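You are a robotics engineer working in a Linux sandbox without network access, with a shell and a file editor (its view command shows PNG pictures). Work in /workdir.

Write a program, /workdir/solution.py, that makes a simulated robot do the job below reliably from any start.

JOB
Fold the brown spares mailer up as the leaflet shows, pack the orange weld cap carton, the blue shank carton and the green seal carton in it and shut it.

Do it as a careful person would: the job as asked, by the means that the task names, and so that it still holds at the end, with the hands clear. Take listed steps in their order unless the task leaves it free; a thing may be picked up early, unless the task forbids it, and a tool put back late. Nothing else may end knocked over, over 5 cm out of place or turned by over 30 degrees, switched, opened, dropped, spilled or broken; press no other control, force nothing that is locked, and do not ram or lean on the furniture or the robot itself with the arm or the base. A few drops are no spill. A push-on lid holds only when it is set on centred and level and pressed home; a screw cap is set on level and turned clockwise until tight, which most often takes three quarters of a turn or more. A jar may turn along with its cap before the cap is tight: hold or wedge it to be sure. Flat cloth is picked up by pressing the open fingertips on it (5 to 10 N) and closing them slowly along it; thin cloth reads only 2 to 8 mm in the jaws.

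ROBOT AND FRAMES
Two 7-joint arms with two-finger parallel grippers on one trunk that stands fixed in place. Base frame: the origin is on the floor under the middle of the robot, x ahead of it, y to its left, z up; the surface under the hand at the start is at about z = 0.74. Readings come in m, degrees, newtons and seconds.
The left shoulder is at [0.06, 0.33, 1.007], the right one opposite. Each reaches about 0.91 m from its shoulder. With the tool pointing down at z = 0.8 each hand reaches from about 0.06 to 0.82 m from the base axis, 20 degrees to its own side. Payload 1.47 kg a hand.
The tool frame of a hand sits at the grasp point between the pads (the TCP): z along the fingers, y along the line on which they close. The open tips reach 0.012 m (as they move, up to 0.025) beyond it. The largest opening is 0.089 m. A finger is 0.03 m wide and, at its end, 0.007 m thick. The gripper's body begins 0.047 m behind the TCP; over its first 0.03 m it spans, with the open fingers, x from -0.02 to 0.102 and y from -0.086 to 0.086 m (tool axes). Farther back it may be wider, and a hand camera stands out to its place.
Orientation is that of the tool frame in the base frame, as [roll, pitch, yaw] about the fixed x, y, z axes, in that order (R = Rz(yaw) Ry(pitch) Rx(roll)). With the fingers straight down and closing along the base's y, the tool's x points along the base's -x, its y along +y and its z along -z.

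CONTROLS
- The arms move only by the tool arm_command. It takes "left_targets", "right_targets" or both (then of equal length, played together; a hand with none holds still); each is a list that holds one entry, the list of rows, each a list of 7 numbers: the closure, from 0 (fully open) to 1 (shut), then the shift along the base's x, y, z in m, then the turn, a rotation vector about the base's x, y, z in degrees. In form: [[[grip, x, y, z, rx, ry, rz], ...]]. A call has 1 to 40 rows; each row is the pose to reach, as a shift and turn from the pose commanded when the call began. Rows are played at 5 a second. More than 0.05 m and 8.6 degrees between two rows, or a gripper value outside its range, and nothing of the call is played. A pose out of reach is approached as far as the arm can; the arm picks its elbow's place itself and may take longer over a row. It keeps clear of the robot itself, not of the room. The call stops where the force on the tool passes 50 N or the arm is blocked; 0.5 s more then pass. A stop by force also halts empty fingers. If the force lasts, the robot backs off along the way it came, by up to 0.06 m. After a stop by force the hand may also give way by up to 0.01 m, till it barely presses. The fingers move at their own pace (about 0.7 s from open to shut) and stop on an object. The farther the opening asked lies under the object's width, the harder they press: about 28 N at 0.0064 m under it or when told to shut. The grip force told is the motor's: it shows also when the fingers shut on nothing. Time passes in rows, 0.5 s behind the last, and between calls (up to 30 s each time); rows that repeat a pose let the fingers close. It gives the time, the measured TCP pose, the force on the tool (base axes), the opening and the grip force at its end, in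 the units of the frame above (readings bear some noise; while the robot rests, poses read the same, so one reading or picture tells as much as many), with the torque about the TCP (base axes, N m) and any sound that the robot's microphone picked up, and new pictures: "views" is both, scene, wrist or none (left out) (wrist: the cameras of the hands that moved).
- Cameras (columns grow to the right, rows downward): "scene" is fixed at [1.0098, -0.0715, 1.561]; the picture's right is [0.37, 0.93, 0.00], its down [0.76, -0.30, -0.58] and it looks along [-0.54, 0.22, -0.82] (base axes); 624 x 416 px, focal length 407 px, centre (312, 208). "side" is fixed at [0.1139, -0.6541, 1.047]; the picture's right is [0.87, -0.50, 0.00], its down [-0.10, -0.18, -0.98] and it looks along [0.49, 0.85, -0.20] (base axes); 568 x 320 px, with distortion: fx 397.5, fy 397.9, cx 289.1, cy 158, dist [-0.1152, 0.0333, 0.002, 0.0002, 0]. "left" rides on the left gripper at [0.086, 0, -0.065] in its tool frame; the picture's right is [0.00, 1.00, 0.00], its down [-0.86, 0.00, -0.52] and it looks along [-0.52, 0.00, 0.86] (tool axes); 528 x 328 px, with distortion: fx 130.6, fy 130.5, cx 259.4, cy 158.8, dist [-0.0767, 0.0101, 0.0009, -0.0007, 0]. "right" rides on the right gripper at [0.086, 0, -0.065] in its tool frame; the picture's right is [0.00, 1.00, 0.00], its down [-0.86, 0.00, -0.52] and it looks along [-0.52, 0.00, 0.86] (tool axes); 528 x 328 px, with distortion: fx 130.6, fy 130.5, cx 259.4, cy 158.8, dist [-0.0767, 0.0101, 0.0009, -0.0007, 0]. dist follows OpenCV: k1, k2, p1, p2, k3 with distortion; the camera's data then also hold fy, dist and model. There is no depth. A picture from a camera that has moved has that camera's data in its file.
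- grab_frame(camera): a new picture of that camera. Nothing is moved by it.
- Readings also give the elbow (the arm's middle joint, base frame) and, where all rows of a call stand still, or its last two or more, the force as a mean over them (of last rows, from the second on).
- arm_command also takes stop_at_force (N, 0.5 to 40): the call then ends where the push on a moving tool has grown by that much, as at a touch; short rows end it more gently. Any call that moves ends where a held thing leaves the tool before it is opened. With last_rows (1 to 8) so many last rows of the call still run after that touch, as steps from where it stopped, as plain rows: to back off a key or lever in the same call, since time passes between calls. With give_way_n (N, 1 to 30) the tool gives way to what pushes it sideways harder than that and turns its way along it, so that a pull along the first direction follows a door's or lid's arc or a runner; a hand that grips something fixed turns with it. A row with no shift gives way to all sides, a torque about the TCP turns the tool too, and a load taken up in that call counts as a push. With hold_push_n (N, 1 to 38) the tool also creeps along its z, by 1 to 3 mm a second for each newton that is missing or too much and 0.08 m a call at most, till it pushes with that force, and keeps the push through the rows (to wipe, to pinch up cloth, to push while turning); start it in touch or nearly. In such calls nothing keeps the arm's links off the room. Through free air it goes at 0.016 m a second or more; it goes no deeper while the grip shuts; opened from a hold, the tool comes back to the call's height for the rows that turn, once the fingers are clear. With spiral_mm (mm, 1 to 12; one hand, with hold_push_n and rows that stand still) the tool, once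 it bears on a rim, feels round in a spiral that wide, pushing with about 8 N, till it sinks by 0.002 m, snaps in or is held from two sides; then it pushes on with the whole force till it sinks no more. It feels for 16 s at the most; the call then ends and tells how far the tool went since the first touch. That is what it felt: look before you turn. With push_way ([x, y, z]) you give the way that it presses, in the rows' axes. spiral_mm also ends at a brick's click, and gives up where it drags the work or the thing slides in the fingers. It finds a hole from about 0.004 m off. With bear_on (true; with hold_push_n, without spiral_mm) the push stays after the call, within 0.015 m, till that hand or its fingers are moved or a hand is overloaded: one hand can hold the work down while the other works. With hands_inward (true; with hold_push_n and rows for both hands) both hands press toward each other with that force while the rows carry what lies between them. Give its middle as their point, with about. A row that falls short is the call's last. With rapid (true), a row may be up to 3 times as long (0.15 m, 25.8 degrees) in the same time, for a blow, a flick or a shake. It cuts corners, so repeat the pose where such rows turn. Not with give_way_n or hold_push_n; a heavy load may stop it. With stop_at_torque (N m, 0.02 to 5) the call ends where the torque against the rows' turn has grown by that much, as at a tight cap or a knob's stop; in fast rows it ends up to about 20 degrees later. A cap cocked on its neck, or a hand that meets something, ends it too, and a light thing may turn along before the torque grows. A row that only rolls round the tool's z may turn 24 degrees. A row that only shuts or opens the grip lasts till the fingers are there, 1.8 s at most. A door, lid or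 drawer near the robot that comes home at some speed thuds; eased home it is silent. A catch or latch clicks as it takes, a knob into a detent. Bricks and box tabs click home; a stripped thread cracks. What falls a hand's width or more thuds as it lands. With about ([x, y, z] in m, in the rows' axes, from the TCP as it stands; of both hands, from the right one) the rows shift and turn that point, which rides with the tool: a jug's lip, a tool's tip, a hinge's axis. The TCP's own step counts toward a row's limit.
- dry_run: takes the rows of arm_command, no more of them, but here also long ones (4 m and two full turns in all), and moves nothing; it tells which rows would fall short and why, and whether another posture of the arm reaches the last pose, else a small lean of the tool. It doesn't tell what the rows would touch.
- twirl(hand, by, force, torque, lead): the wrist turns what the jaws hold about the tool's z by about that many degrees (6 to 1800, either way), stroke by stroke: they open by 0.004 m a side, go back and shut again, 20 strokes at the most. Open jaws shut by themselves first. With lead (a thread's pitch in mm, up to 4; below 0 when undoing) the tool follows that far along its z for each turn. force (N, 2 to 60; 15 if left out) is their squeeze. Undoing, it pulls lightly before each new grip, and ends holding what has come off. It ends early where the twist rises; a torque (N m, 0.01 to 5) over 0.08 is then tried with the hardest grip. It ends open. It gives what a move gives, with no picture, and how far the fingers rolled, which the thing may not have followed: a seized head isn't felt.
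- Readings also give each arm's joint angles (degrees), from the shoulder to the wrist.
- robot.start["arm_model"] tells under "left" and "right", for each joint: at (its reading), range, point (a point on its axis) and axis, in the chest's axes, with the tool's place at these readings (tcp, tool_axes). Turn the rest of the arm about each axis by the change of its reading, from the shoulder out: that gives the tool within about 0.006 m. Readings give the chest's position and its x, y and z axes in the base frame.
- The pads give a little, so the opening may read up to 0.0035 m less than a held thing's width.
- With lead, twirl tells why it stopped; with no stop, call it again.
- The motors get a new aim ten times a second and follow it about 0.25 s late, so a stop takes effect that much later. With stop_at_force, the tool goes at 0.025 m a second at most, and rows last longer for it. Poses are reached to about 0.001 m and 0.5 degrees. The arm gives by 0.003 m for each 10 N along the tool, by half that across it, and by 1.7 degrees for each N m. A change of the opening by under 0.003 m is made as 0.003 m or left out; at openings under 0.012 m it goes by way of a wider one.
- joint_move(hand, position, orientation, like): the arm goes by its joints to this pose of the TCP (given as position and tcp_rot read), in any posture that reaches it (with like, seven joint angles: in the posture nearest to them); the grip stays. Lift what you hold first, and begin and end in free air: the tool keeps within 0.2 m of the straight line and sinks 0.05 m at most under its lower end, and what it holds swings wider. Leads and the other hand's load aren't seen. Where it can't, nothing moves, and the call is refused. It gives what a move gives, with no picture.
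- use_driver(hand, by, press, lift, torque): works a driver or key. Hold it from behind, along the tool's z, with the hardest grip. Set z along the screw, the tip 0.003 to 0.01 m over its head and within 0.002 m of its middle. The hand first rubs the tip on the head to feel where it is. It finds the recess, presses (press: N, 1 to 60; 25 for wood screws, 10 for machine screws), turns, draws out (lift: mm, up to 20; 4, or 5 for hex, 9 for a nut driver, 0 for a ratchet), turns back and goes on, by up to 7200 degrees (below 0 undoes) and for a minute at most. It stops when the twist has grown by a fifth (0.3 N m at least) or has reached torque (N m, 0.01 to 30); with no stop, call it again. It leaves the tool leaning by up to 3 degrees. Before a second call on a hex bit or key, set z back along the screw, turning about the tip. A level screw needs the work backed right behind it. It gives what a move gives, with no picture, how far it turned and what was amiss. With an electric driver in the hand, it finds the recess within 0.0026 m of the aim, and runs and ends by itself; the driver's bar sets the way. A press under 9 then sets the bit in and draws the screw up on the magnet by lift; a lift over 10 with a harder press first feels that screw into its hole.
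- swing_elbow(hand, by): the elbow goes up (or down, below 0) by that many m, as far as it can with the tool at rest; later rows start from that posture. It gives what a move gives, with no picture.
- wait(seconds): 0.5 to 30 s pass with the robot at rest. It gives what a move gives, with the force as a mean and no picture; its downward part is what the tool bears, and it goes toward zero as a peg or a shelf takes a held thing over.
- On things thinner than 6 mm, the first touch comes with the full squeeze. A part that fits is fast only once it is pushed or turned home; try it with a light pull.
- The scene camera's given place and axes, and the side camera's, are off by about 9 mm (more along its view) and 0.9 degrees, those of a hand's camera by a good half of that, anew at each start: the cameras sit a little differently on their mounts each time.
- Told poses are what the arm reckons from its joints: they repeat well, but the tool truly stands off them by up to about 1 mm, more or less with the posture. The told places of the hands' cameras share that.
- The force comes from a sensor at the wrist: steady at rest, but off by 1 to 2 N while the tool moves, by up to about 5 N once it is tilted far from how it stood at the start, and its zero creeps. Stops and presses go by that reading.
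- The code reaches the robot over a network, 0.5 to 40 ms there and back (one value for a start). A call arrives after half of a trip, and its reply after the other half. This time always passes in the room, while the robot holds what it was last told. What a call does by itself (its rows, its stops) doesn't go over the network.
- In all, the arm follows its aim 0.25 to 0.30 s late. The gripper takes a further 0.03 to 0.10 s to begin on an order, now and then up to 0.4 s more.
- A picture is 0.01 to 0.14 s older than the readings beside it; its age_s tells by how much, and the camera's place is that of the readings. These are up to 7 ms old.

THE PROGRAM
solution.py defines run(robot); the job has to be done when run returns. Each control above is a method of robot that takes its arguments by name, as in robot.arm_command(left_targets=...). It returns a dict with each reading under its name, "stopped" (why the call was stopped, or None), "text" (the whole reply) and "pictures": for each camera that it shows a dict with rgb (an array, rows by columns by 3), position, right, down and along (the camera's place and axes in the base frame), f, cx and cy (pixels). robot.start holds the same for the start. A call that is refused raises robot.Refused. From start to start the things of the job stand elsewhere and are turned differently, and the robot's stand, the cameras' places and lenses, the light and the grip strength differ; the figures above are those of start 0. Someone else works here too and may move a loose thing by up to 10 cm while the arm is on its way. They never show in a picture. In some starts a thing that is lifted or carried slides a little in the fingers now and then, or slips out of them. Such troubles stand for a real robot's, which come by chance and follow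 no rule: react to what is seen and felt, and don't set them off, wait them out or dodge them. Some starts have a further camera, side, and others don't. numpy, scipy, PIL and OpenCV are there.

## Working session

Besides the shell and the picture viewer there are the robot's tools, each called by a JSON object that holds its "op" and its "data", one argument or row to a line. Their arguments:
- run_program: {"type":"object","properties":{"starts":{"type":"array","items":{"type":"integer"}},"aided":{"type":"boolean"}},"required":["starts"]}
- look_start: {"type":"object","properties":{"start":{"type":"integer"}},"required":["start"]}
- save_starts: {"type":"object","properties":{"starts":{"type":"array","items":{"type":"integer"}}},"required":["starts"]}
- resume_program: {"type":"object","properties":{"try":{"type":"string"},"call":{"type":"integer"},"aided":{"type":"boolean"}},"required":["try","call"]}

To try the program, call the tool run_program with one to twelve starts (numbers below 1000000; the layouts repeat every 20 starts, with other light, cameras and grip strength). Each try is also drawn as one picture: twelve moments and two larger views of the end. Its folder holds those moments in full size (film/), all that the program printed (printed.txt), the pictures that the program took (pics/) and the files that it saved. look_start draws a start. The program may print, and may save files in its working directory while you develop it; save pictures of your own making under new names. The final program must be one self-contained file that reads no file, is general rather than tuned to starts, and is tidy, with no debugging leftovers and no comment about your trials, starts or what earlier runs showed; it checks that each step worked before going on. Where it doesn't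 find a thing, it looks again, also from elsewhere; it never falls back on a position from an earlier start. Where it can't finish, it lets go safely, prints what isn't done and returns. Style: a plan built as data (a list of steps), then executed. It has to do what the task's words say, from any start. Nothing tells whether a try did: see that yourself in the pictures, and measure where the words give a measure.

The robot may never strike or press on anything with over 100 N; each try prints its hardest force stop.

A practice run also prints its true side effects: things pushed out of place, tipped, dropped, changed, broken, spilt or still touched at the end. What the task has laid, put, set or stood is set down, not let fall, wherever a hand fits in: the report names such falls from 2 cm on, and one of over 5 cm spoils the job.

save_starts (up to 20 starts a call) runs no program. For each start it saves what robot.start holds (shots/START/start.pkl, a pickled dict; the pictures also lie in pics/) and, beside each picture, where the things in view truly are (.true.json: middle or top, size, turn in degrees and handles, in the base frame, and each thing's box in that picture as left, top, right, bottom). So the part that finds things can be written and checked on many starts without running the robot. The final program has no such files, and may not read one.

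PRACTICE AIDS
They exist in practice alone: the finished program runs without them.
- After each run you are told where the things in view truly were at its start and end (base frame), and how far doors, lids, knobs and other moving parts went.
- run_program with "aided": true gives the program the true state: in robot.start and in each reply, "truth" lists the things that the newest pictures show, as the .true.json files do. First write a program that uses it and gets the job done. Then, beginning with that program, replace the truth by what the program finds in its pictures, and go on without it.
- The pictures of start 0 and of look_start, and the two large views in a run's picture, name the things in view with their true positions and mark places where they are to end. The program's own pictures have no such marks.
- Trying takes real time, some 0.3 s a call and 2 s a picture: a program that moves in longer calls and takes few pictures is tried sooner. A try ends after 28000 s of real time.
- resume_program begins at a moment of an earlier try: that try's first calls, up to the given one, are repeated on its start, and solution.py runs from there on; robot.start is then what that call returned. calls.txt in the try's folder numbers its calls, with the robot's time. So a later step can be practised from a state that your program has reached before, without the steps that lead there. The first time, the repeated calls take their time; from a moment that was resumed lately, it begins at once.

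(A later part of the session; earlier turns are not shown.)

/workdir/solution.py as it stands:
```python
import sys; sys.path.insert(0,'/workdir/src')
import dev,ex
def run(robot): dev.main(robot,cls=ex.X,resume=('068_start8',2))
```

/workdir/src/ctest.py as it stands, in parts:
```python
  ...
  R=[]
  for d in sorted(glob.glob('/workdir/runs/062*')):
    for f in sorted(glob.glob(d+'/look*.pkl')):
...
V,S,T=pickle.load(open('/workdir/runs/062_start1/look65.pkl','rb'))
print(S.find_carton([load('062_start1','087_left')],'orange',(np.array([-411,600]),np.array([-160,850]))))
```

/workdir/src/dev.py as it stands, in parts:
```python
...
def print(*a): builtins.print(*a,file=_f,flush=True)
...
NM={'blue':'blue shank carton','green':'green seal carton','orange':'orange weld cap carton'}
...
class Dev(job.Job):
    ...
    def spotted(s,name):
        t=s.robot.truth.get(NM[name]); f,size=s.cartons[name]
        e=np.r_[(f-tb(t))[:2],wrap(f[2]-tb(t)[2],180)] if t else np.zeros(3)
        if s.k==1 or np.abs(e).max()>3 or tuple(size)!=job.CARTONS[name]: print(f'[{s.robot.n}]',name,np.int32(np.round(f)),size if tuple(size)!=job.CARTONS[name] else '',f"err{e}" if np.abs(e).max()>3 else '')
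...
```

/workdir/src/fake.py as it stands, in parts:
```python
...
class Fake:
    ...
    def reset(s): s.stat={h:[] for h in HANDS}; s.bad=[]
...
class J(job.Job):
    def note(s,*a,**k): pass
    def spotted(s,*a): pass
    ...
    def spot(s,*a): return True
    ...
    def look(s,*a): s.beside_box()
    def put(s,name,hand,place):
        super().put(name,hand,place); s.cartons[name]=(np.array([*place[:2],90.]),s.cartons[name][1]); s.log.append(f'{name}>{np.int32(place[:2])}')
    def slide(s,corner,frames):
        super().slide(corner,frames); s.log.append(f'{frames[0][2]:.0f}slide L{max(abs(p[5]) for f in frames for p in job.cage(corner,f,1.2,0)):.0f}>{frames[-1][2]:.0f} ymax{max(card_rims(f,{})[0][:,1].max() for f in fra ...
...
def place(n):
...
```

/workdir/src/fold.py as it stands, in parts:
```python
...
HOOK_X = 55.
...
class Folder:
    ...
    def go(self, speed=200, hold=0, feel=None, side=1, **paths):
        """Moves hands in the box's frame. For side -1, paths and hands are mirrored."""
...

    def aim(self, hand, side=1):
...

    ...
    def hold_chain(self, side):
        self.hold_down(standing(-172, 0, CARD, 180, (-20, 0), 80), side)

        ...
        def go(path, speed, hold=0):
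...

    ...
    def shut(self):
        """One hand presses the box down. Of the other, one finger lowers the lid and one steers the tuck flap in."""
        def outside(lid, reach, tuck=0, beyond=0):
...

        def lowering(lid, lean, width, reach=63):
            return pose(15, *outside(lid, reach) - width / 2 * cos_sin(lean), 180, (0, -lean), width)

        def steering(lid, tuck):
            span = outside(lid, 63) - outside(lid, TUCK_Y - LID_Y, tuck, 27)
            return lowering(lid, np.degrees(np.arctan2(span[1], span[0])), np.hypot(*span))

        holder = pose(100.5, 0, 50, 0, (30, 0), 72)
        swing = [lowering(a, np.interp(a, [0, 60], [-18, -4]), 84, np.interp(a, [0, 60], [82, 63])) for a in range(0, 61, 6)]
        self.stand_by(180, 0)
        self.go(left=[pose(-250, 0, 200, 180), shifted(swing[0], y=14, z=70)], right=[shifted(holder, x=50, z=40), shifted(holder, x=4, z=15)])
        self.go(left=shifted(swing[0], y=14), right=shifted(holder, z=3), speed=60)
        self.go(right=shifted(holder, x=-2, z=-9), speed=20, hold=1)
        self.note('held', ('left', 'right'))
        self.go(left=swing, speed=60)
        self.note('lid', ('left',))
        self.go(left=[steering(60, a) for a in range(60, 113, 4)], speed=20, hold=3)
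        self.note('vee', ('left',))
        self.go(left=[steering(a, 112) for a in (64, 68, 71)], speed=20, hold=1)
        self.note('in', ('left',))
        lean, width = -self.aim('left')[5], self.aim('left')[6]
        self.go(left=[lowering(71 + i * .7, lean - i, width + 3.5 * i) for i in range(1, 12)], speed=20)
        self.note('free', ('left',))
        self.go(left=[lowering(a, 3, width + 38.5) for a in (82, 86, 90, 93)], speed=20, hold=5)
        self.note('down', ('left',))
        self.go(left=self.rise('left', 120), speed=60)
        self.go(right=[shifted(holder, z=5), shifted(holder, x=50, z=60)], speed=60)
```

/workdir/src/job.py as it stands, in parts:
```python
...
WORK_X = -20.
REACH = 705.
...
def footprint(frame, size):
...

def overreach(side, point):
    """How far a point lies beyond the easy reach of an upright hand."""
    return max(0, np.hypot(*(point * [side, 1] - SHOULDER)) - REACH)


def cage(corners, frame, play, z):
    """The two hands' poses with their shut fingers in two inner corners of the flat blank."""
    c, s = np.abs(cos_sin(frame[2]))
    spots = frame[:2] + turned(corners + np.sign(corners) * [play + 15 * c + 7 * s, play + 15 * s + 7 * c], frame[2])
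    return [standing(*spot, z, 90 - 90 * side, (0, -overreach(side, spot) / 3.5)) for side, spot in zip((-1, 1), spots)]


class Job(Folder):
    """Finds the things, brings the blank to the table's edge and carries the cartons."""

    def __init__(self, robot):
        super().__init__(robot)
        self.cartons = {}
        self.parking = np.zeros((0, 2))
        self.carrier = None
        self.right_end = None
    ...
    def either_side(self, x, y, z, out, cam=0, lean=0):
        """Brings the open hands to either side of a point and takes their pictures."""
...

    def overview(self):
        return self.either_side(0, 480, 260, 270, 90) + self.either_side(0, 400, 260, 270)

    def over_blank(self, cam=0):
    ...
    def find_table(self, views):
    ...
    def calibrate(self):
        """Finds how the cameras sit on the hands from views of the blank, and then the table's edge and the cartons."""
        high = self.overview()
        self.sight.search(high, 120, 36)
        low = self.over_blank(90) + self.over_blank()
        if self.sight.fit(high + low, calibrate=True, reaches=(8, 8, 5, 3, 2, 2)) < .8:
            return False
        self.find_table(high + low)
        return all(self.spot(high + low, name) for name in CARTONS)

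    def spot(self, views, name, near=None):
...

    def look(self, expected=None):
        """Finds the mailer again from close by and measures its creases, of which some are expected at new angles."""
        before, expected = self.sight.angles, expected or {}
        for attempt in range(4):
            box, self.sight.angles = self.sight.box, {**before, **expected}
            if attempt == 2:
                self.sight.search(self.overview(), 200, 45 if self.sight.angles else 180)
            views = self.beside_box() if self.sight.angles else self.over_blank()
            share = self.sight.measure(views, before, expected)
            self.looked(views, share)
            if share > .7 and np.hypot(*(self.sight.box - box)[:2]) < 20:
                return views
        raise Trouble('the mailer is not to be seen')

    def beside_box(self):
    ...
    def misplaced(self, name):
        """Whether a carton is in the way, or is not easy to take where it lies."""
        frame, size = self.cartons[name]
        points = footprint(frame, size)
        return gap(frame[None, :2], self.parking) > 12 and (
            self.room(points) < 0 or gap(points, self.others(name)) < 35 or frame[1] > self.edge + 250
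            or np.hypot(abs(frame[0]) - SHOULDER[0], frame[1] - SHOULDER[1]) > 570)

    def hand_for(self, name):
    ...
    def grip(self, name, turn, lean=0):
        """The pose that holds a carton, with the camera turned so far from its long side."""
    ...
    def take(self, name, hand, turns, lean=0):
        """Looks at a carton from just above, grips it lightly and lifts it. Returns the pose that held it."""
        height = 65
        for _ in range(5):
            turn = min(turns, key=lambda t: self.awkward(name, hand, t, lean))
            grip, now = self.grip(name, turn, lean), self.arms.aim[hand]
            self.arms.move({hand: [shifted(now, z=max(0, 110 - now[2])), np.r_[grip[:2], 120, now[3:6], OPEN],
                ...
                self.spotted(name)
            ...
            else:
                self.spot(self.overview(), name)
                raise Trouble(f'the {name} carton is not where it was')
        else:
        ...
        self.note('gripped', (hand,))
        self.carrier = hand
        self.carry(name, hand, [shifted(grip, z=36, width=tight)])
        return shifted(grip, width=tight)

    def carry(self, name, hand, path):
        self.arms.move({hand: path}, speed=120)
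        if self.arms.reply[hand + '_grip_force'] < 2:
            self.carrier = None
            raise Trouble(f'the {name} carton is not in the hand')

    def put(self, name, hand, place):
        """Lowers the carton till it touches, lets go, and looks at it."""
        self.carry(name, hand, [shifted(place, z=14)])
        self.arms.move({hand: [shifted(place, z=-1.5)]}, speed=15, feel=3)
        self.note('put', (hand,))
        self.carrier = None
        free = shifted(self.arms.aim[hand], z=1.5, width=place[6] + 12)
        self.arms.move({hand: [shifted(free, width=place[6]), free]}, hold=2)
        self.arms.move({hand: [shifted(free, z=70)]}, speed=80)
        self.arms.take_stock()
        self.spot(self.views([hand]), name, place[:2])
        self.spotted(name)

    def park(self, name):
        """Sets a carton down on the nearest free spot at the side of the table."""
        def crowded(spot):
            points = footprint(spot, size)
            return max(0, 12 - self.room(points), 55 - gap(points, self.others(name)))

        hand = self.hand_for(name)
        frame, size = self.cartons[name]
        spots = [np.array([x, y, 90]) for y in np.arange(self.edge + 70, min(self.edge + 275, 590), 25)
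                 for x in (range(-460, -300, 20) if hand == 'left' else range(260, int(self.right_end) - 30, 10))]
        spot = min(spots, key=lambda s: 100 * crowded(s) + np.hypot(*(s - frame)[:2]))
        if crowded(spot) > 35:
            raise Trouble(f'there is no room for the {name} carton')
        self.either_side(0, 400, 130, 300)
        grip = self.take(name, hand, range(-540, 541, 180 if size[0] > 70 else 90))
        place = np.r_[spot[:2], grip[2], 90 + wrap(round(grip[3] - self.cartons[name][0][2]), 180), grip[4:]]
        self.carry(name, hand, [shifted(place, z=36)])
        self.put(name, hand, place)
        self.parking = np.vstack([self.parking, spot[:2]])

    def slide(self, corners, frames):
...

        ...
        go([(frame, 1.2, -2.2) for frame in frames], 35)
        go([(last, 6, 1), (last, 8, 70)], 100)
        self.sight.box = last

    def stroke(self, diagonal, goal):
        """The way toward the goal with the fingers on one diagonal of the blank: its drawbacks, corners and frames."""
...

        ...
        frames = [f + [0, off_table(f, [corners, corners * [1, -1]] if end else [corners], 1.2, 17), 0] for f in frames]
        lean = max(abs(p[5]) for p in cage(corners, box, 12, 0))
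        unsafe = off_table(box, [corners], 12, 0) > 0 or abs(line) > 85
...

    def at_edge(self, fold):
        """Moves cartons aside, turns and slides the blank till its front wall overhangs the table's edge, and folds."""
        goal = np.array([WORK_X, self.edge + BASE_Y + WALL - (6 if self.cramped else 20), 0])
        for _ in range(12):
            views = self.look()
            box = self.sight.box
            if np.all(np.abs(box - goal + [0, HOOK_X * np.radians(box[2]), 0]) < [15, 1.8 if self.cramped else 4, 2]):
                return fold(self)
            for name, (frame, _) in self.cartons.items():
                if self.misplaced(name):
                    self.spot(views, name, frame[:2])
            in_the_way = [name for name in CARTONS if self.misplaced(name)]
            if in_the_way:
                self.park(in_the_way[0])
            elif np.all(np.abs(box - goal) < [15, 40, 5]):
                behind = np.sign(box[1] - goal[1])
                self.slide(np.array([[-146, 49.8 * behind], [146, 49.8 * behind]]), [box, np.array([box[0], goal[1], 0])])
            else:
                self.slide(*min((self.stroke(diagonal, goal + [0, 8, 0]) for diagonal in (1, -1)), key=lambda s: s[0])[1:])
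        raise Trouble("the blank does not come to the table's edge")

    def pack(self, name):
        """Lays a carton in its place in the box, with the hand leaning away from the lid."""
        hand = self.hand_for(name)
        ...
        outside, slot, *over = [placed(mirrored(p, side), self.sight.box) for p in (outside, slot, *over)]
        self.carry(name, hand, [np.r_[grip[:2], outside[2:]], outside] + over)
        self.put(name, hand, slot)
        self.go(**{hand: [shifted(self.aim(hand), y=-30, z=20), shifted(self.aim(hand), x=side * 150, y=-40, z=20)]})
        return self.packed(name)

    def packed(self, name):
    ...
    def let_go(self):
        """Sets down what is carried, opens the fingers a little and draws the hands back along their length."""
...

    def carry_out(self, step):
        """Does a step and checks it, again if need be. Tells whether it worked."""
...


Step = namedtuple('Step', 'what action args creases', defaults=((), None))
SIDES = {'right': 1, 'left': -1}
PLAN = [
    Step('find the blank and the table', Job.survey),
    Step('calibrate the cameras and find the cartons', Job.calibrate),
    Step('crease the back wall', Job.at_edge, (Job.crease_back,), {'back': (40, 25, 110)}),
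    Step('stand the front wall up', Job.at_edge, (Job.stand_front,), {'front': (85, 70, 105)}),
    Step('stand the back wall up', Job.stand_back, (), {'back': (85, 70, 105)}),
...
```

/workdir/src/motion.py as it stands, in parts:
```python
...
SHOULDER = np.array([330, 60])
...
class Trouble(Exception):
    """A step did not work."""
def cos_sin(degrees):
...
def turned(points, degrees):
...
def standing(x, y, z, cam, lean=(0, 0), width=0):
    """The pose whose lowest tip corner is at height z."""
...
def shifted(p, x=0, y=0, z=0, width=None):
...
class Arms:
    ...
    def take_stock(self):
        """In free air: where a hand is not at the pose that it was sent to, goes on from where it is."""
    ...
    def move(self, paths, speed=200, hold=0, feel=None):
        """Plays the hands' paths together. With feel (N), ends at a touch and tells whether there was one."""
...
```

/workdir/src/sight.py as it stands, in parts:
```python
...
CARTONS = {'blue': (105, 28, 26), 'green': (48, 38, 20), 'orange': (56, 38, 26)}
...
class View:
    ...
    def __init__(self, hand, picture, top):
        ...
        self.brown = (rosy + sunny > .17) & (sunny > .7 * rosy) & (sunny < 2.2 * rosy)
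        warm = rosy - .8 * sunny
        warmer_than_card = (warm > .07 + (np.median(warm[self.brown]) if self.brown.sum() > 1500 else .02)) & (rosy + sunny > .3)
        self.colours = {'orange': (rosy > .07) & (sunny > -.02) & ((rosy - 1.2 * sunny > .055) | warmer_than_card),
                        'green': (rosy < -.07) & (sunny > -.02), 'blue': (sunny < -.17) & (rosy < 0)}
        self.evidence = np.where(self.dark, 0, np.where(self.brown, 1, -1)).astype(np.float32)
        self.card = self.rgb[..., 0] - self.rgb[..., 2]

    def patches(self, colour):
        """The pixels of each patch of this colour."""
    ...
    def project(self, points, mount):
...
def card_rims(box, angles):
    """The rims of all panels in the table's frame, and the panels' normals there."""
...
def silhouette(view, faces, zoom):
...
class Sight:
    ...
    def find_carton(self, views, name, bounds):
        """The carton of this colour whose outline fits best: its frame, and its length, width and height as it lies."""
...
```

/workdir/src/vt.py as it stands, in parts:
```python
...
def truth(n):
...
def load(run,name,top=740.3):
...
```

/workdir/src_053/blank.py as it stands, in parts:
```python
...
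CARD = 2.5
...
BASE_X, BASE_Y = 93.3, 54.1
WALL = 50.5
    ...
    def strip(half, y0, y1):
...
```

View /workdir/v/m.png

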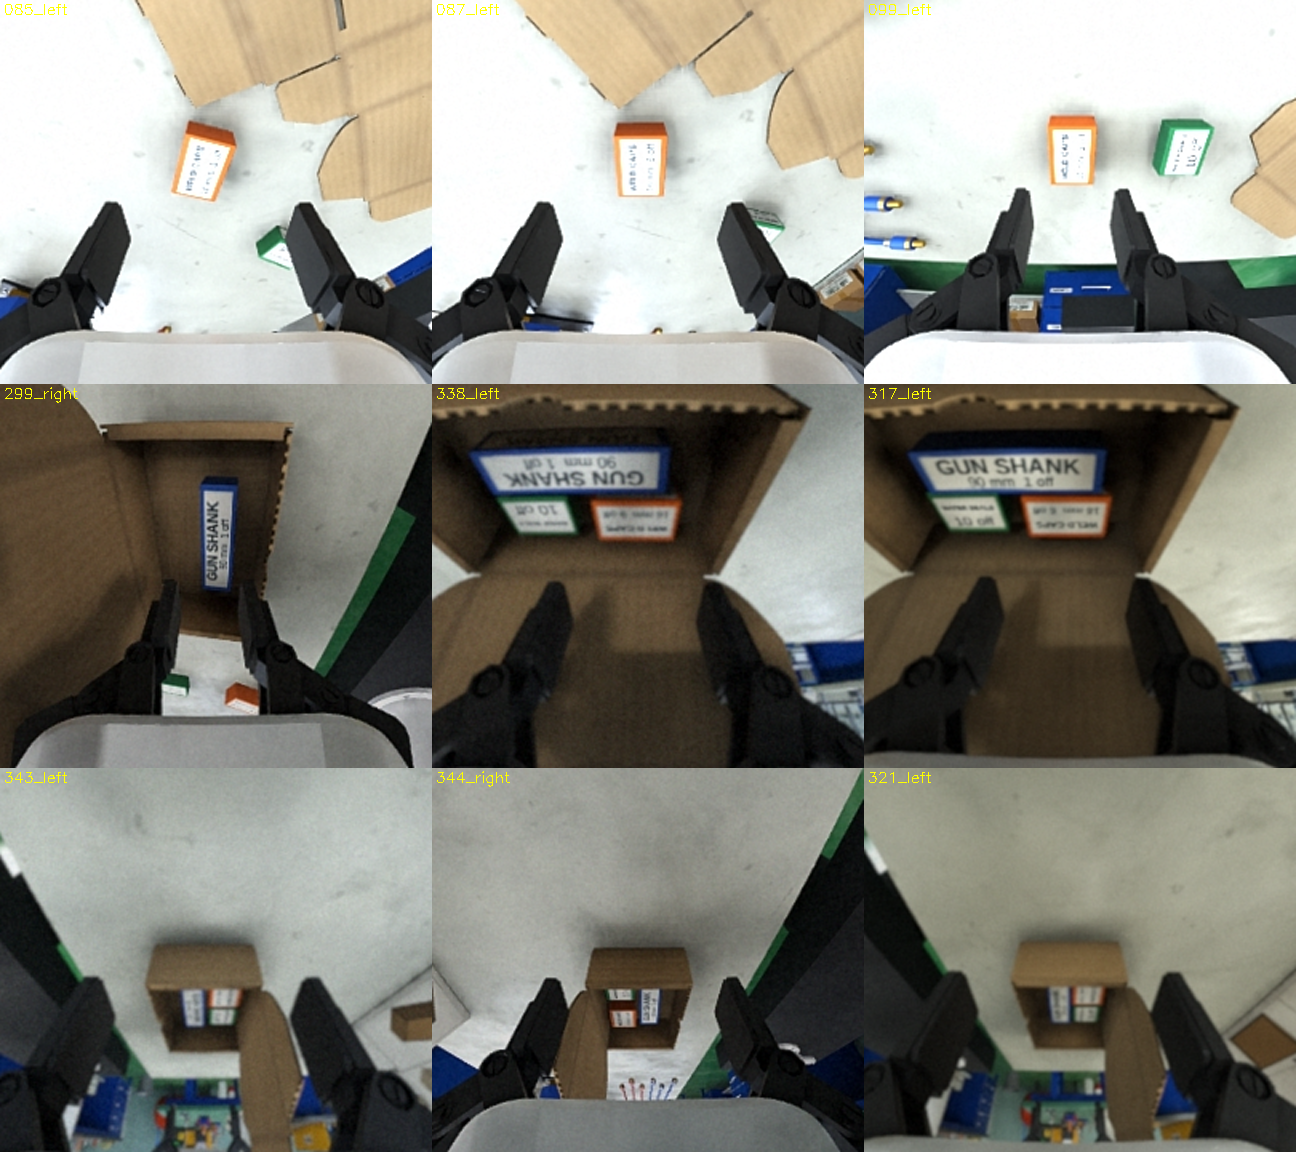

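```bash
cd /workdir/src; cat > /tmp/a.py <<'E'
import sys; sys.path.insert(0,'/workdir/src')
from vt import *
ims=[]
for run,nm,near in (('068_start1','085_left',(-291,723)),('068_start1','087_left',(-291,723)),('068_start1','099_left',(-440,582)),('068_start3','338_left',(-59,425)),('068_start7','317_left',(-55,425)),('068_start3','343_left',(-59,425))):
    h=pickle.load(open(f'/workdir/runs/{run}/hist.pkl','rb')); d=h[2][2]; S=d['sight']
    v=load(run,nm,h[2][1]['top'])
    im=np.uint8(np.clip(v.rgb[...,::-1]*190,0,255)); m=im.copy(); m[v.colours['orange']]=(255,0,255)
    ims.append(np.vstack([cv2.resize(x[90:230,190:330],None,fx=1.6,fy=1.6,interpolation=cv2.INTER_NEAREST) for x in (im,m)]))
    near=np.array(near); print(nm,S.find_carton([v],'orange',(near-125,near+125)),[len(p) for p in v.patches('orange')])
cv2.imwrite('/workdir/v/m.png',np.hstack(ims))
E
python3 /tmp/a.py
```

```text
085_left (np.float64(1.4932068067931041), array([-290.4,  723.4,   17. ]), array([56, 38, 26])) [525, 78]
087_left (np.float64(1.561098215030179), array([-290.8,  723. ,   17.5]), array([56, 38, 26])) [543, 106]
099_left (np.float64(15.273595945796867), array([-439.1,  616.2,   -0.4]), array([38, 26, 56])) [2336, 166, 247, 193, 52, 139, 75]
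338_left (np.float64(3.9401485369583984), array([-116.4,  397. ,  102.9]), array([56, 38, 26])) [291, 9, 1154, 14, 2458, 517, 104, 130, 96, 37, 66]
317_left (np.float64(15.740261687970627), array([-69.6, 396.2, 212.4]), array([56, 26, 38])) [1106, 37, 1875, 20, 26, 12, 646, 82, 101, 18]
343_left (np.float64(16.191917495642866), array([-17.6, 449.4,   4.8]), array([56, 38, 26])) [77, 73, 60, 82, 41]
```

View /workdir/v/m.png

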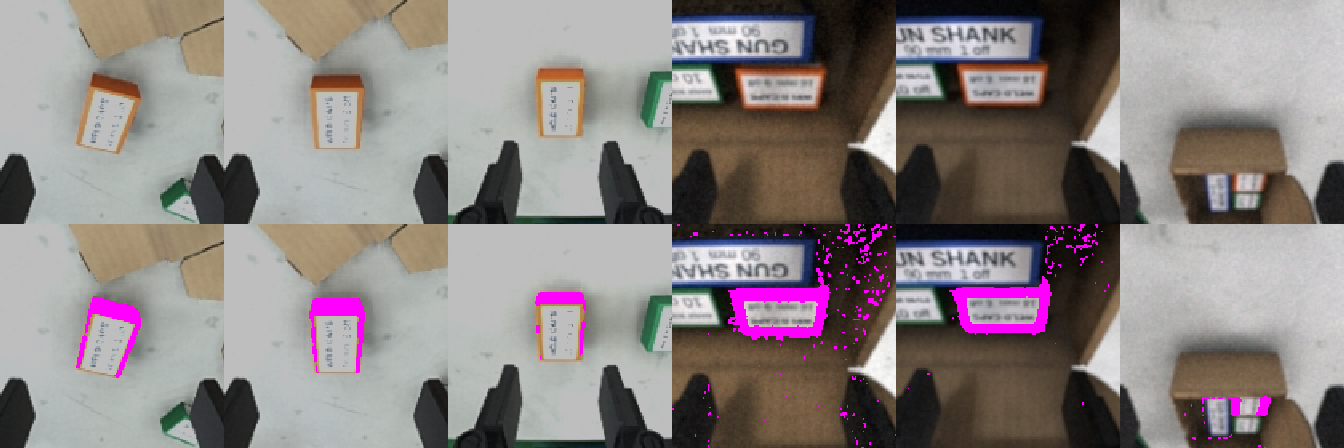

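```bash
cd /workdir/src; cp sight.py /tmp/sight_old.py; sed -i "s#/workdir/runs/062\*#/workdir/runs/06[28]*#" ctest.py; time python3 ctest.py orange; cat > /tmp/b.py <<'E'
import sys; sys.path.insert(0,'/workdir/src')
from vt import *
for d in sorted(glob.glob('/workdir/runs/06[28]*')):
    fs=sorted(glob.glob(d+'/look*.pkl'),key=lambda f:int(f.split('look')[1][:-4])); o=[]
    for f in fs[1:2]+fs[-5:-4]:
        V,S,T=pickle.load(open(f,'rb'))
        for v in V:
            red, green, blue = cv2.split(cv2.GaussianBlur(v.rgb, (3, 3), .6)); level=(red+green+blue)/3+.15
            m=(silhouette(v,[v.project(card_rims(S.box,S.angles)[0],S.mounts[v.hand])],1)>0)&v.brown
            s=((red-blue)/level)
            o.append(' '.join(f'{np.percentile(s[m&(red>t)],99):.2f}' if (m&(red>t)).sum()>200 else '  - ' for t in (.6,.75,.9)))
    print(d[-11:],' | '.join(o))
E
python3 /tmp/b.py
```

```text
orange 0 130 100 pos [ 8.5 14.4 36.3] yaw [ 6.3 78.4 89.9]
orange 1 26 19 pos [10.8 18.3 25.5] yaw [81.3 86.2 88.6]
(np.float64(1.3679989928349625), array([-291.1,  723.2,   16.7]), array([56, 38, 26]))
/062_start0 0.39 0.39 0.38 | 0.38 0.38 0.38 | 0.41 0.41 0.40 | 0.36   -    - 
/062_start1 0.35 0.35 0.35 | 0.35 0.35 0.35 | 0.35 0.35 0.35 | 0.35 0.35 0.35
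062_start13 0.38 0.38 0.37 | 0.35 0.35 0.35 | 0.38 0.38 0.37 | 0.35 0.35 0.35
062_start19 0.36 0.36 0.36 | 0.38 0.37 0.36 | 0.44 0.37 0.37 | 0.40 0.38 0.37
/062_start3 0.35 0.35 0.36 | 0.36 0.36 0.34 | 0.36 0.36 0.36 | 0.36 0.35 0.34
/062_start7 0.38 0.38 0.38 | 0.37 0.37 0.37 | 0.40 0.38 0.37 | 0.39 0.37 0.37
/068_start1 0.35 0.35 0.35 | 0.35 0.35 0.35
068_start13 0.38 0.38 0.37 | 0.35 0.35 0.35
/068_start3 0.36 0.36 0.36 | 0.35 0.35 0.34 | 0.42   -    -  | 0.42   -    - 
/068_start7 0.38 0.38 0.38 | 0.37 0.37 0.37 | 0.44 0.44   -  | 0.43 0.43   - 
/068_start8 0.37 0.37 0.38 | 0.37 0.37 0.37 | 0.37 0.37 0.38 | 0.36 0.36 0.36
real	0m25.220s
user	0m23.850s
sys	0m0.990s
```

```bash
cd /workdir/src; python3 - <<'E'
s=open('sight.py').read()
old=s[s.index("        warm = rosy - .8 * sunny\n"):s.index("        self.evidence =")]
new='''        warm = rosy - .8 * sunny
        redder = (rosy - 1.2 * sunny > .055) | (warm > .07 + (np.median(warm[self.brown]) if self.brown.sum() > 1500 else .02))
        deeper = (red > .6) & (rosy + sunny > .5) & (rosy > .5 * sunny)
        self.colours = {'orange': (red - green > .09) & (sunny > -.02) & (redder | deeper),
                        'green': (rosy < -.07) & (sunny > -.02), 'blue': (sunny < -.17) & (rosy < 0)}
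'''
open('sight.py','w').write(s.replace(old,new))
E
python3 ctest.py orange green blue; python3 /tmp/a.py
```

```text
orange 0 126 92 pos [ 7.2 13.1 17.7] yaw [ 7.2 78.  89.9]
orange 1 26 16 pos [10.3 21.6 23.2] yaw [ 4.2 52.3 87.9]
green 0 105 79 pos [ 6.5 19.2 76.3] yaw [38.1 83.9 89.9]
green 1 22 3 pos [10.1 10.4 10.5] yaw [3.2 6.7 7.6]
blue 0 69 55 pos [ 6.  15.3 16.5] yaw [ 0.7  8.7 10.7]
(np.float64(1.0639134988729777), array([-291.2,  723.3,   17. ]), array([56, 38, 26]))
085_left (np.float64(1.2857891263126624), array([-290.1,  723.3,   17.2]), array([56, 38, 26])) [571, 51]
087_left (np.float64(1.3606008923236348), array([-290.6,  722.8,   17.7]), array([56, 38, 26])) [570, 85]
099_left (np.float64(1.5595899669296456), array([-439.9,  583.5,   89.7]), array([56, 38, 26])) [2249, 172, 471, 190, 130, 12, 52]
338_left (np.float64(3.710982925440337), array([-62.5, 430.2, 180.4]), array([56, 26, 38])) [42, 974, 2500, 506, 51, 144, 15, 122, 90, 33, 59]
317_left (np.float64(3.416219860733631), array([-53.9, 437.9, 181. ]), array([56, 38, 26])) [877, 1844, 26, 25, 12, 603, 36, 152, 104, 98, 18]
343_left (np.float64(16.549803527115113), array([-17.8, 409.8,  -0. ]), array([56, 38, 26])) [72, 72, 53, 27, 68, 101, 275]
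```

View /workdir/v/m.png

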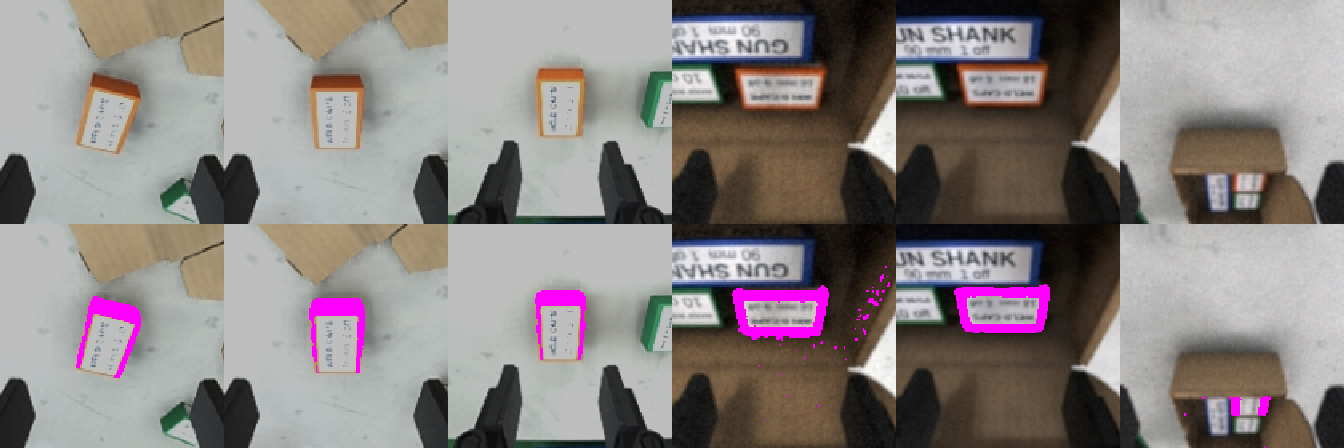

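```bash
cd /workdir/src; python3 - <<'E'
import re
s=open('job.py').read()
def rep(a,b,cnt=1):
    global s
    assert s.count(a)>=1,a
    s=s.replace(a,b) if cnt==0 else s.replace(a,b,cnt)
rep(s[s.index("def overreach("):s.index("class Job(")],'''def cage(corners, frame, play, z):
    """The two hands' poses with their shut fingers in two inner corners of the flat blank.

    A hand leans in where the way is long, and out near its shoulder, where an upright finger would judder."""
    c, s = np.abs(cos_sin(frame[2]))
    spots = frame[:2] + turned(corners + np.sign(corners) * [play + 15 * c + 7 * s, play + 15 * s + 7 * c], frame[2])
    far = np.hypot(*(spots * [[-1, 1], [1, 1]] - SHOULDER).T)
    leans = np.clip((420 - far) / 8.5, 0, 20) * (corners[:, 1].min() < 0) - np.maximum(0, far - REACH) / 3.5
    return [standing(*spot, z, cam, (0, lean)) for spot, cam, lean in zip(spots, (180, 0), leans)]


''')
rep("lean = max(abs(p[5]) for p in cage(corners, box, 12, 0))","lean = max(-p[5] for p in cage(corners, box, 12, 0))")
rep("        go([(last, 6, 1), (last, 8, 70)], 100)\n","        go([(last, 1.2, 1), (last, 6, 2), (last, 8, 70)], 100)\n")
rep('''            return False
        self.find_table(high + low)
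        return all(self.spot(high + low, name) for name in CARTONS)
''','''            raise Trouble('the blank is not seen well')
        self.find_table(high + low)
        for name in CARTONS:
            if not self.spot(high + low, name):
                self.find(name)
''')
rep('''    def look(self, expected=None):''','''    def find(self, name):
        """Looks for a carton over the whole table, from one place after another."""
        for x, y in ((0, 0), (-130, 0), (100, 0), (0, 100), (0, -80)):
            if self.spot(self.overview(x, y), name):
                return
        raise Trouble(f'the {name} carton is not to be seen')

    def look(self, expected=None):''')
rep('''    def overview(self):
        return self.either_side(0, 480, 260, 270, 90) + self.either_side(0, 400, 260, 270)''','''    def overview(self, x=0, y=0):
        return self.either_side(x, y + 480, 260, 270, 90) + self.either_side(x, y + 400, 260, 270)''')
rep("views = self.beside_box() if self.sight.angles else self.over_blank()","views = self.beside_box() if self.sight.angles and abs(self.sight.box[2]) < 30 else self.over_blank()")
rep('''                self.spot(self.overview(), name)
                raise Trouble(f'the {name} carton is not where it was')''','''                self.find(name)
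                raise Trouble(f'the {name} carton is not where it was')''')
rep(s[s.index("        self.carrier = hand\n"):s.index("    def park(")],'''        self.carrier = hand
        self.carry(name, hand, [shifted(grip, z=36, width=tight)])
        return shifted(grip, width=tight)

    def carry(self, name, hand, path):
        self.arms.move({hand: path}, speed=120)
        if self.arms.reply[hand + '_grip_force'] < 2:
            self.carrier = None
            self.let_go()
            self.find(name)
            raise Trouble(f'the {name} carton slipped out of the hand')

    def put(self, name, hand, place, yaw):
        """Lowers the carton till it touches and lets go, unless it meets something on the way. Tells whether it did."""
        self.carry(name, hand, [shifted(place, z=30)])
        self.arms.move({hand: [shifted(place, z=-1.5)]}, speed=20, feel=3)
        self.note('put', (hand,))
        if self.arms.aim[hand][2] > place[2] + 14:
            return False
        self.carrier = None
        self.cartons[name] = np.array([*place[:2], yaw]), self.cartons[name][1]
        free = shifted(self.arms.aim[hand], z=1.5, width=place[6] + 12)
        self.arms.move({hand: [shifted(free, width=place[6]), free]}, hold=2)
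        self.arms.move({hand: [shifted(free, z=70)]}, speed=80)
        self.arms.take_stock()
        self.spotted(name)
        return True

    def bring(self, name, hand, grip, way, place, yaw):
        """Carries a carton along a way to a place; if that is not free, back to where it was."""
        self.carry(name, hand, way)
        if not self.put(name, hand, place, yaw):
            self.carry(name, hand, way[::-1] + [shifted(grip, z=36)])
            self.put(name, hand, grip, self.cartons[name][0][2])
            raise Trouble(f'the place for the {name} carton is not free')

''')
rep('''        self.carry(name, hand, [shifted(place, z=36)])
        self.put(name, hand, place)
''','''        self.bring(name, hand, grip, [shifted(place, z=36)], place, 90)
''')
rep(s[s.index("    def at_edge("):s.index("    def pack(")],'''    def at_edge(self, fold):
        """Moves cartons aside, turns and slides the blank till its front wall overhangs the table's edge, and folds."""
        goal = np.array([WORK_X, self.edge + BASE_Y + WALL - (6 if self.cramped else 20), 0])
        for _ in range(14):
            views = self.look()
            box = self.sight.box
            if np.all(np.abs(box - goal + [0, HOOK_X * np.radians(box[2]), 0]) < [15, 1.8 if self.cramped else 4, 2]):
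                return fold(self)
            for name, (frame, _) in self.cartons.items():
                if self.misplaced(name):
                    self.spot(views, name, frame[:2])
            in_the_way = [name for name in CARTONS if self.misplaced(name)]
            if in_the_way:
                self.attempt(self.park, in_the_way[0])
            elif np.all(np.abs(box - goal) < [15, 40, 5]):
                corners = np.array([[-146, 49.8], [146, 49.8]]) * [1, np.sign(box[1] - goal[1])]
                self.attempt(self.slide, corners, [box, np.array([box[0], goal[1], 0])])
            else:
                strokes = [self.stroke(diagonal, goal + [0, 8, 0]) for diagonal in (1, -1)]
                self.attempt(self.slide, *min(strokes, key=lambda stroke: stroke[0])[1:])
        raise Trouble("the blank does not come to the table's edge")

''')
rep('''        hand = self.hand_for(name)
        side = 1 if hand == 'right' else -1
        across''','''        if self.packed(name):
            return
        hand = self.hand_for(name)
        side = 1 if hand == 'right' else -1
        across''')
rep('''        self.carry(name, hand, [np.r_[grip[:2], outside[2:]], outside] + over)
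        self.put(name, hand, slot)
        self.go(**{hand: [shifted(self.aim(hand), y=-30, z=20), shifted(self.aim(hand), x=side * 150, y=-40, z=20)]})
        return self.packed(name)
''','''        self.bring(name, hand, grip, [np.r_[grip[:2], outside[2:]], outside] + over, slot, self.sight.box[2])
        self.go(**{hand: [shifted(self.aim(hand), y=-30, z=20), shifted(self.aim(hand), x=side * 150, y=-40, z=20)]})
''')
rep('''        frame, size = self.cartons[name]
        points = turned(footprint(frame, size) - self.sight.box[:2], -self.sight.box[2])
        return size[2] < 45 and np.all(np.abs(points - [0, 4]) < [76, 45])
''','''        return np.all(np.abs(turned(self.cartons[name][0][:2] - self.sight.box[:2], -self.sight.box[2])) < [80, 50])
''')
rep(s[s.index("    def carry_out("):s.index("Step = namedtuple")],'''    def attempt(self, action, *args):
        """Runs an action and tells whether it came to its end; if not, lets go."""
        try:
            action(*args)
        except (Trouble, self.robot.Refused) as trouble:
            print(f'Trouble: {trouble}')
            self.let_go()
            return False
        return True

    def carry_out(self, step):
        """Does a step and checks it, again if need be. Tells whether it worked."""
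        for slack in (0, 3, 6, 6):
            worked = self.attempt(step.action, self, *step.args)
            if step.creases is not None and not self.attempt(self.look, {c: aim for c, (aim, _, _) in step.creases.items()}):
                return False
            if step.creases:
                worked = all(low - slack <= self.sight.angles[c] <= high + slack for c, (_, low, high) in step.creases.items())
            if worked:
                return True
        return False


''')
s+='''

def run(robot):
    job = Job(robot)
    for done, step in enumerate(PLAN):
        if not job.carry_out(step):
            print('Not done: ' + '; '.join(left.what for left in PLAN[done:]) + '.')
            return
    print('The mailer is folded, packed and shut.')
'''
open('job.py','w').write(s)

s=open('fold.py').read()
rep("standing(-172, 0, CARD, 180, (-20, 0), 80)","standing(-172, 0, CARD, 180, (-12, 0), 80)")
rep('''        swing = [lowering(a, np.interp(a, [0, 60], [-18, -4]), 84, np.interp(a, [0, 60], [82, 63])) for a in range(0, 61, 6)]
''','''        start = self.sight.angles['lid']
        swing = [lowering(a, np.interp(a, [0, 60], [-18, -4]), 84, np.interp(a, [0, 60], [82, 63]))
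                 for a in range(int(np.clip(start - 10, 0, 60)), 61, 6)]
''')
rep(s[s.index("        self.go(left=swing, speed=60)\n"):s.index("        self.note('down'")],'''        self.go(left=swing, speed=60)
        self.note('lid', ('left',))
        if start < 74:
            self.go(left=[steering(60, a) for a in range(60, 113, 4)], speed=20, hold=3)
            self.note('vee', ('left',))
            self.go(left=[steering(a, 112) for a in (64, 68, 71)], speed=20, hold=1)
            self.note('in', ('left',))
            lean, width = -self.aim('left')[5], self.aim('left')[6]
            self.go(left=[lowering(71 + i * .7, lean - i, width + 3.5 * i) for i in range(1, 12)], speed=20)
            self.note('free', ('left',))
        self.go(left=[lowering(a, 3, self.aim('left')[6]) for a in (82, 86, 90, 93)], speed=20, hold=5)
''')
open('fold.py','w').write(s)
E
cat > /workdir/B <<'E'
#!/usr/bin/env python3
"""builds solution.py from src/"""
import re,sys
parts=[open(f'/workdir/src/{n}.py').read() for n in ('motion','blank','sight','fold','job')]
body=[]
for p in parts:
    L=[l for l in p.split('\n') if not re.match(r'(from|import) \S+',l) and not re.match(r'\s*self\.(note|looked|spotted)\(',l) and 'self.miss, self.matches' not in l]
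    body.append('\n'.join(L).strip('\n'))
head=open('/workdir/src/head.txt').read()
src=head+'\n\n\n'.join(body)+'\n'
compile(src,'solution.py','exec')
open(sys.argv[1] if len(sys.argv)>1 else '/workdir/solution.py','w').write(src)
print(src.count('\n'),'lines, longest',max(map(len,src.split('\n'))))
E
chmod +x /workdir/B; cat > head.txt <<'E'
"""Folds the spares mailer as its leaflet shows, packs the three cartons in it and shuts it.

PLAN, at the end of the file, lists the steps with the crease angles that each has to leave behind.
The hands' cameras find the things and check each step against a model of the blank.
"""
import re
from collections import namedtuple
from contextlib import suppress

import cv2
import numpy as np
from scipy.optimize import least_squares
from scipy.spatial.transform import Rotation

E
/workdir/B /tmp/sol.py; python3 -m pyflakes /tmp/sol.py 2>&1 | head; sed -n 58,83p fake.py
```

```text
1164 lines, longest 148
python3.13: No module named pyflakes
    j.right_end=Sight().table_edge([View(h,st['pictures'][h],740) for h in HANDS],(1,0),np.arange(250.,700),j.edge+np.arange(10.,350,5)) or 500
    for h,sd in zip(HANDS,(-1,1)): j.arms.swing(h,mirrored(pose(270,400,260,0),sd))
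    for k,nm in (('blue','blue shank carton'),('green','green seal carton'),('orange','orange weld cap carton')):
        b=vt.tbox(T[nm]); j.cartons[k]=(b,np.array(CARTONS[k]))
    j.look=lambda *a: j.over_blank()
    try: ok=j.at_edge(lambda j: True)
    except Trouble as e: ok=e
    n1=len(j.log); j.sight.box=np.array([-20,max(400,j.edge+99),0])
    for k in CARTONS: j.pack(k)
    print(n,round(j.right_end),ok,*j.log[:n1],'BAD %d'%len(f.bad) if f.bad else '',f.bad[:1] or '')
if sys.argv[1:2]==['place']:
    for n in range(20): place(n)
    sys.exit()
if __name__=='__main__':
    want=sys.argv[1:]
    for edge in (187,387):
        f=Fake(); j=J(f); j.edge=edge; j.sight.box=np.array([-20,edge+(98.6 if edge<200 else 84.6),0])
        for h,sd in zip(HANDS,(-1,1)): j.arms.swing(h,mirrored(pose(270,400,260,0),sd))
        j.cartons={'blue':(np.array([320,edge+100.,90]),np.array((105,28,26))),'green':(np.array([-340,edge+80.,5]),np.array((48,38,20))),'orange':(np.array([-420,edge+180.,80]),np.array((56,38,26)))}
        for sp in job.PLAN[2:]:
            if sp.action is job.Job.at_edge: sp=sp._replace(action=sp.args[0],args=())
            name=sp.action.__name__
            for h in HANDS: f.q[h]=f.A[h].posture(f.M[h]) if f.A[h].posture(f.M[h]) is not None else f.q[h]
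            f.reset(); sp.action(j,*sp.args); j.look()
            o=' '.join(f"{h[0]}: q4 {Q[:,3].min():.0f}..{Q[:,3].max():.0f} q5 {Q[:,4].min():.0f}..{Q[:,4].max():.0f} q6 {Q[:,5].min():.0f}..{Q[:,5].max():.0f} q7 {Q[:,6].min():.0f}..{Q[:,6].max():.0f}" for h in HANDS for Q in [np.array(f.stat[h])] if len(Q))
            if not want or name in want or f.bad: print(edge,name,*sp.args,o,'BAD %d'%len(f.bad) if f.bad else '',f.bad[:1] or '')
```

```bash
cd /workdir/src; python3 - <<'E'
s=open('fake.py').read()
a=s.index("    def put(s,name"); b=s.index("    def slide(s,")
s=s[:a]+'''    def put(s,name,hand,place,yaw):
        super().put(name,hand,place,yaw); s.log.append(f'{name}>{np.int32(place[:2])}'); return True
'''+s[b:]
s=s.replace("f.reset(); sp.action(j,*sp.args)","j.sight.angles['lid']=0; f.reset(); sp.action(j,*sp.args)")
open('fake.py','w').write(s)
s=open('dev.py').read()
s=s.replace("        t=s.robot.truth.get(NM[name]); f,size=s.cartons[name]\n","        if s.aided and s.k>1: s.views(['right' if s.cartons[name][0][0]>s.sight.box[0] else 'left']) if NM[name] not in s.robot.truth or s.arms.aim['left'][6]<80 and s.arms.aim['left'][6]>20 or 20<s.arms.aim['right'][6]<80 else None\n        t=s.robot.truth.get(NM[name]); f,size=s.cartons[name]\n")
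open('dev.py','w').write(s)
E
python3 fake.py place | cut -c1-220; python3 fake.py stand_back | cut -c1-220
```

```text
0 381 True blue>[280 582] green>[-400  482] orange>[-460  582] 25slide L6>0 ymax368 0slide L0>0 ymax339  
1 367 True blue>[280 482] green>[-340  582] orange>[-440  582] 147slide L0>94 ymax389 94slide L1>0 ymax374 0slide L0>0 ymax339  
2 382 True orange>[-340  482] 102slide L16>0 ymax385 0slide L0>0 ymax339  
3 473 True blue>[360 307] green>[-340  457] 176slide L14>94 ymax389 94slide L16>0 ymax374 0slide L0>0 ymax339  
4 420 True blue>[280 382] orange>[-420  532] -134slide L12>-94 ymax389 -94slide L14>0 ymax374 0slide L0>0 ymax339  
5 496 True green>[-340  457] -163slide L3>-94 ymax389 -94slide L3>0 ymax374 0slide L0>0 ymax339  
6 469 True green>[-340  582] orange>[-340  407] 127slide L5>94 ymax389 94slide L6>0 ymax374 0slide L0>0 ymax339  
7 429 True orange>[-340  432] 75slide L16>0 ymax368 0slide L0>0 ymax339  
8 421 True blue>[280 332] -16slide L19>0 ymax391 0slide L0>0 ymax353  
9 390 True blue>[280 582] green>[-340  457] 75slide L6>0 ymax368 0slide L0>0 ymax339  
10 439 True blue>[290 557] green>[-440  582] orange>[-340  507] 160slide L5>94 ymax389 94slide L6>0 ymax374 0slide L0>0 ymax339  
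11 468 True green>[-360  557] -9slide L12>0 ymax363 0slide L0>0 ymax339  
12 381 True blue>[280 332] green>[-340  382] -7slide L16>0 ymax357 0slide L0>0 ymax339  
13 381 True blue>[280 357] 159slide L9>94 ymax389 94slide L11>0 ymax374 0slide L0>0 ymax339  
14 478 True blue>[310 557] green>[-340  407] orange>[-360  557] -48slide L14>0 ymax368 0slide L0>0 ymax339  
15 444 True blue>[280 332] green>[-340  457] orange>[-440  507] 141slide L14>94 ymax389 94slide L16>0 ymax374 0slide L0>0 ymax339  
16 483 True green>[-340  532] orange>[-440  582] -26slide L3>0 ymax368 0slide L0>0 ymax339  
17 420 True orange>[-420  582] 136slide L0>94 ymax389 94slide L1>0 ymax374 0slide L0>0 ymax339  
18 383 True blue>[280 557] green>[-340  482] orange>[-340  357] -28slide L14>0 ymax368 0slide L0>0 ymax339  
19 379 True blue>[280 507] 53slide L6>0 ymax368 0slide L0>0 ymax339  
187 stand_back l: q4 167..174 q5 0..49 q6 13..55 q7 76..105 r: q4 112..168 q5 -0..21 q6 39..60 q7 94..135  
387 stand_back l: q4 136..139 q5 0..29 q6 24..46 q7 79..98 r: q4 49..136 q5 -0..18 q6 40..71 q7 92..125  
```

```bash
cd /workdir; ./D "loud=('gripped','put','stroked','top')"
```

```text
(no output)
```

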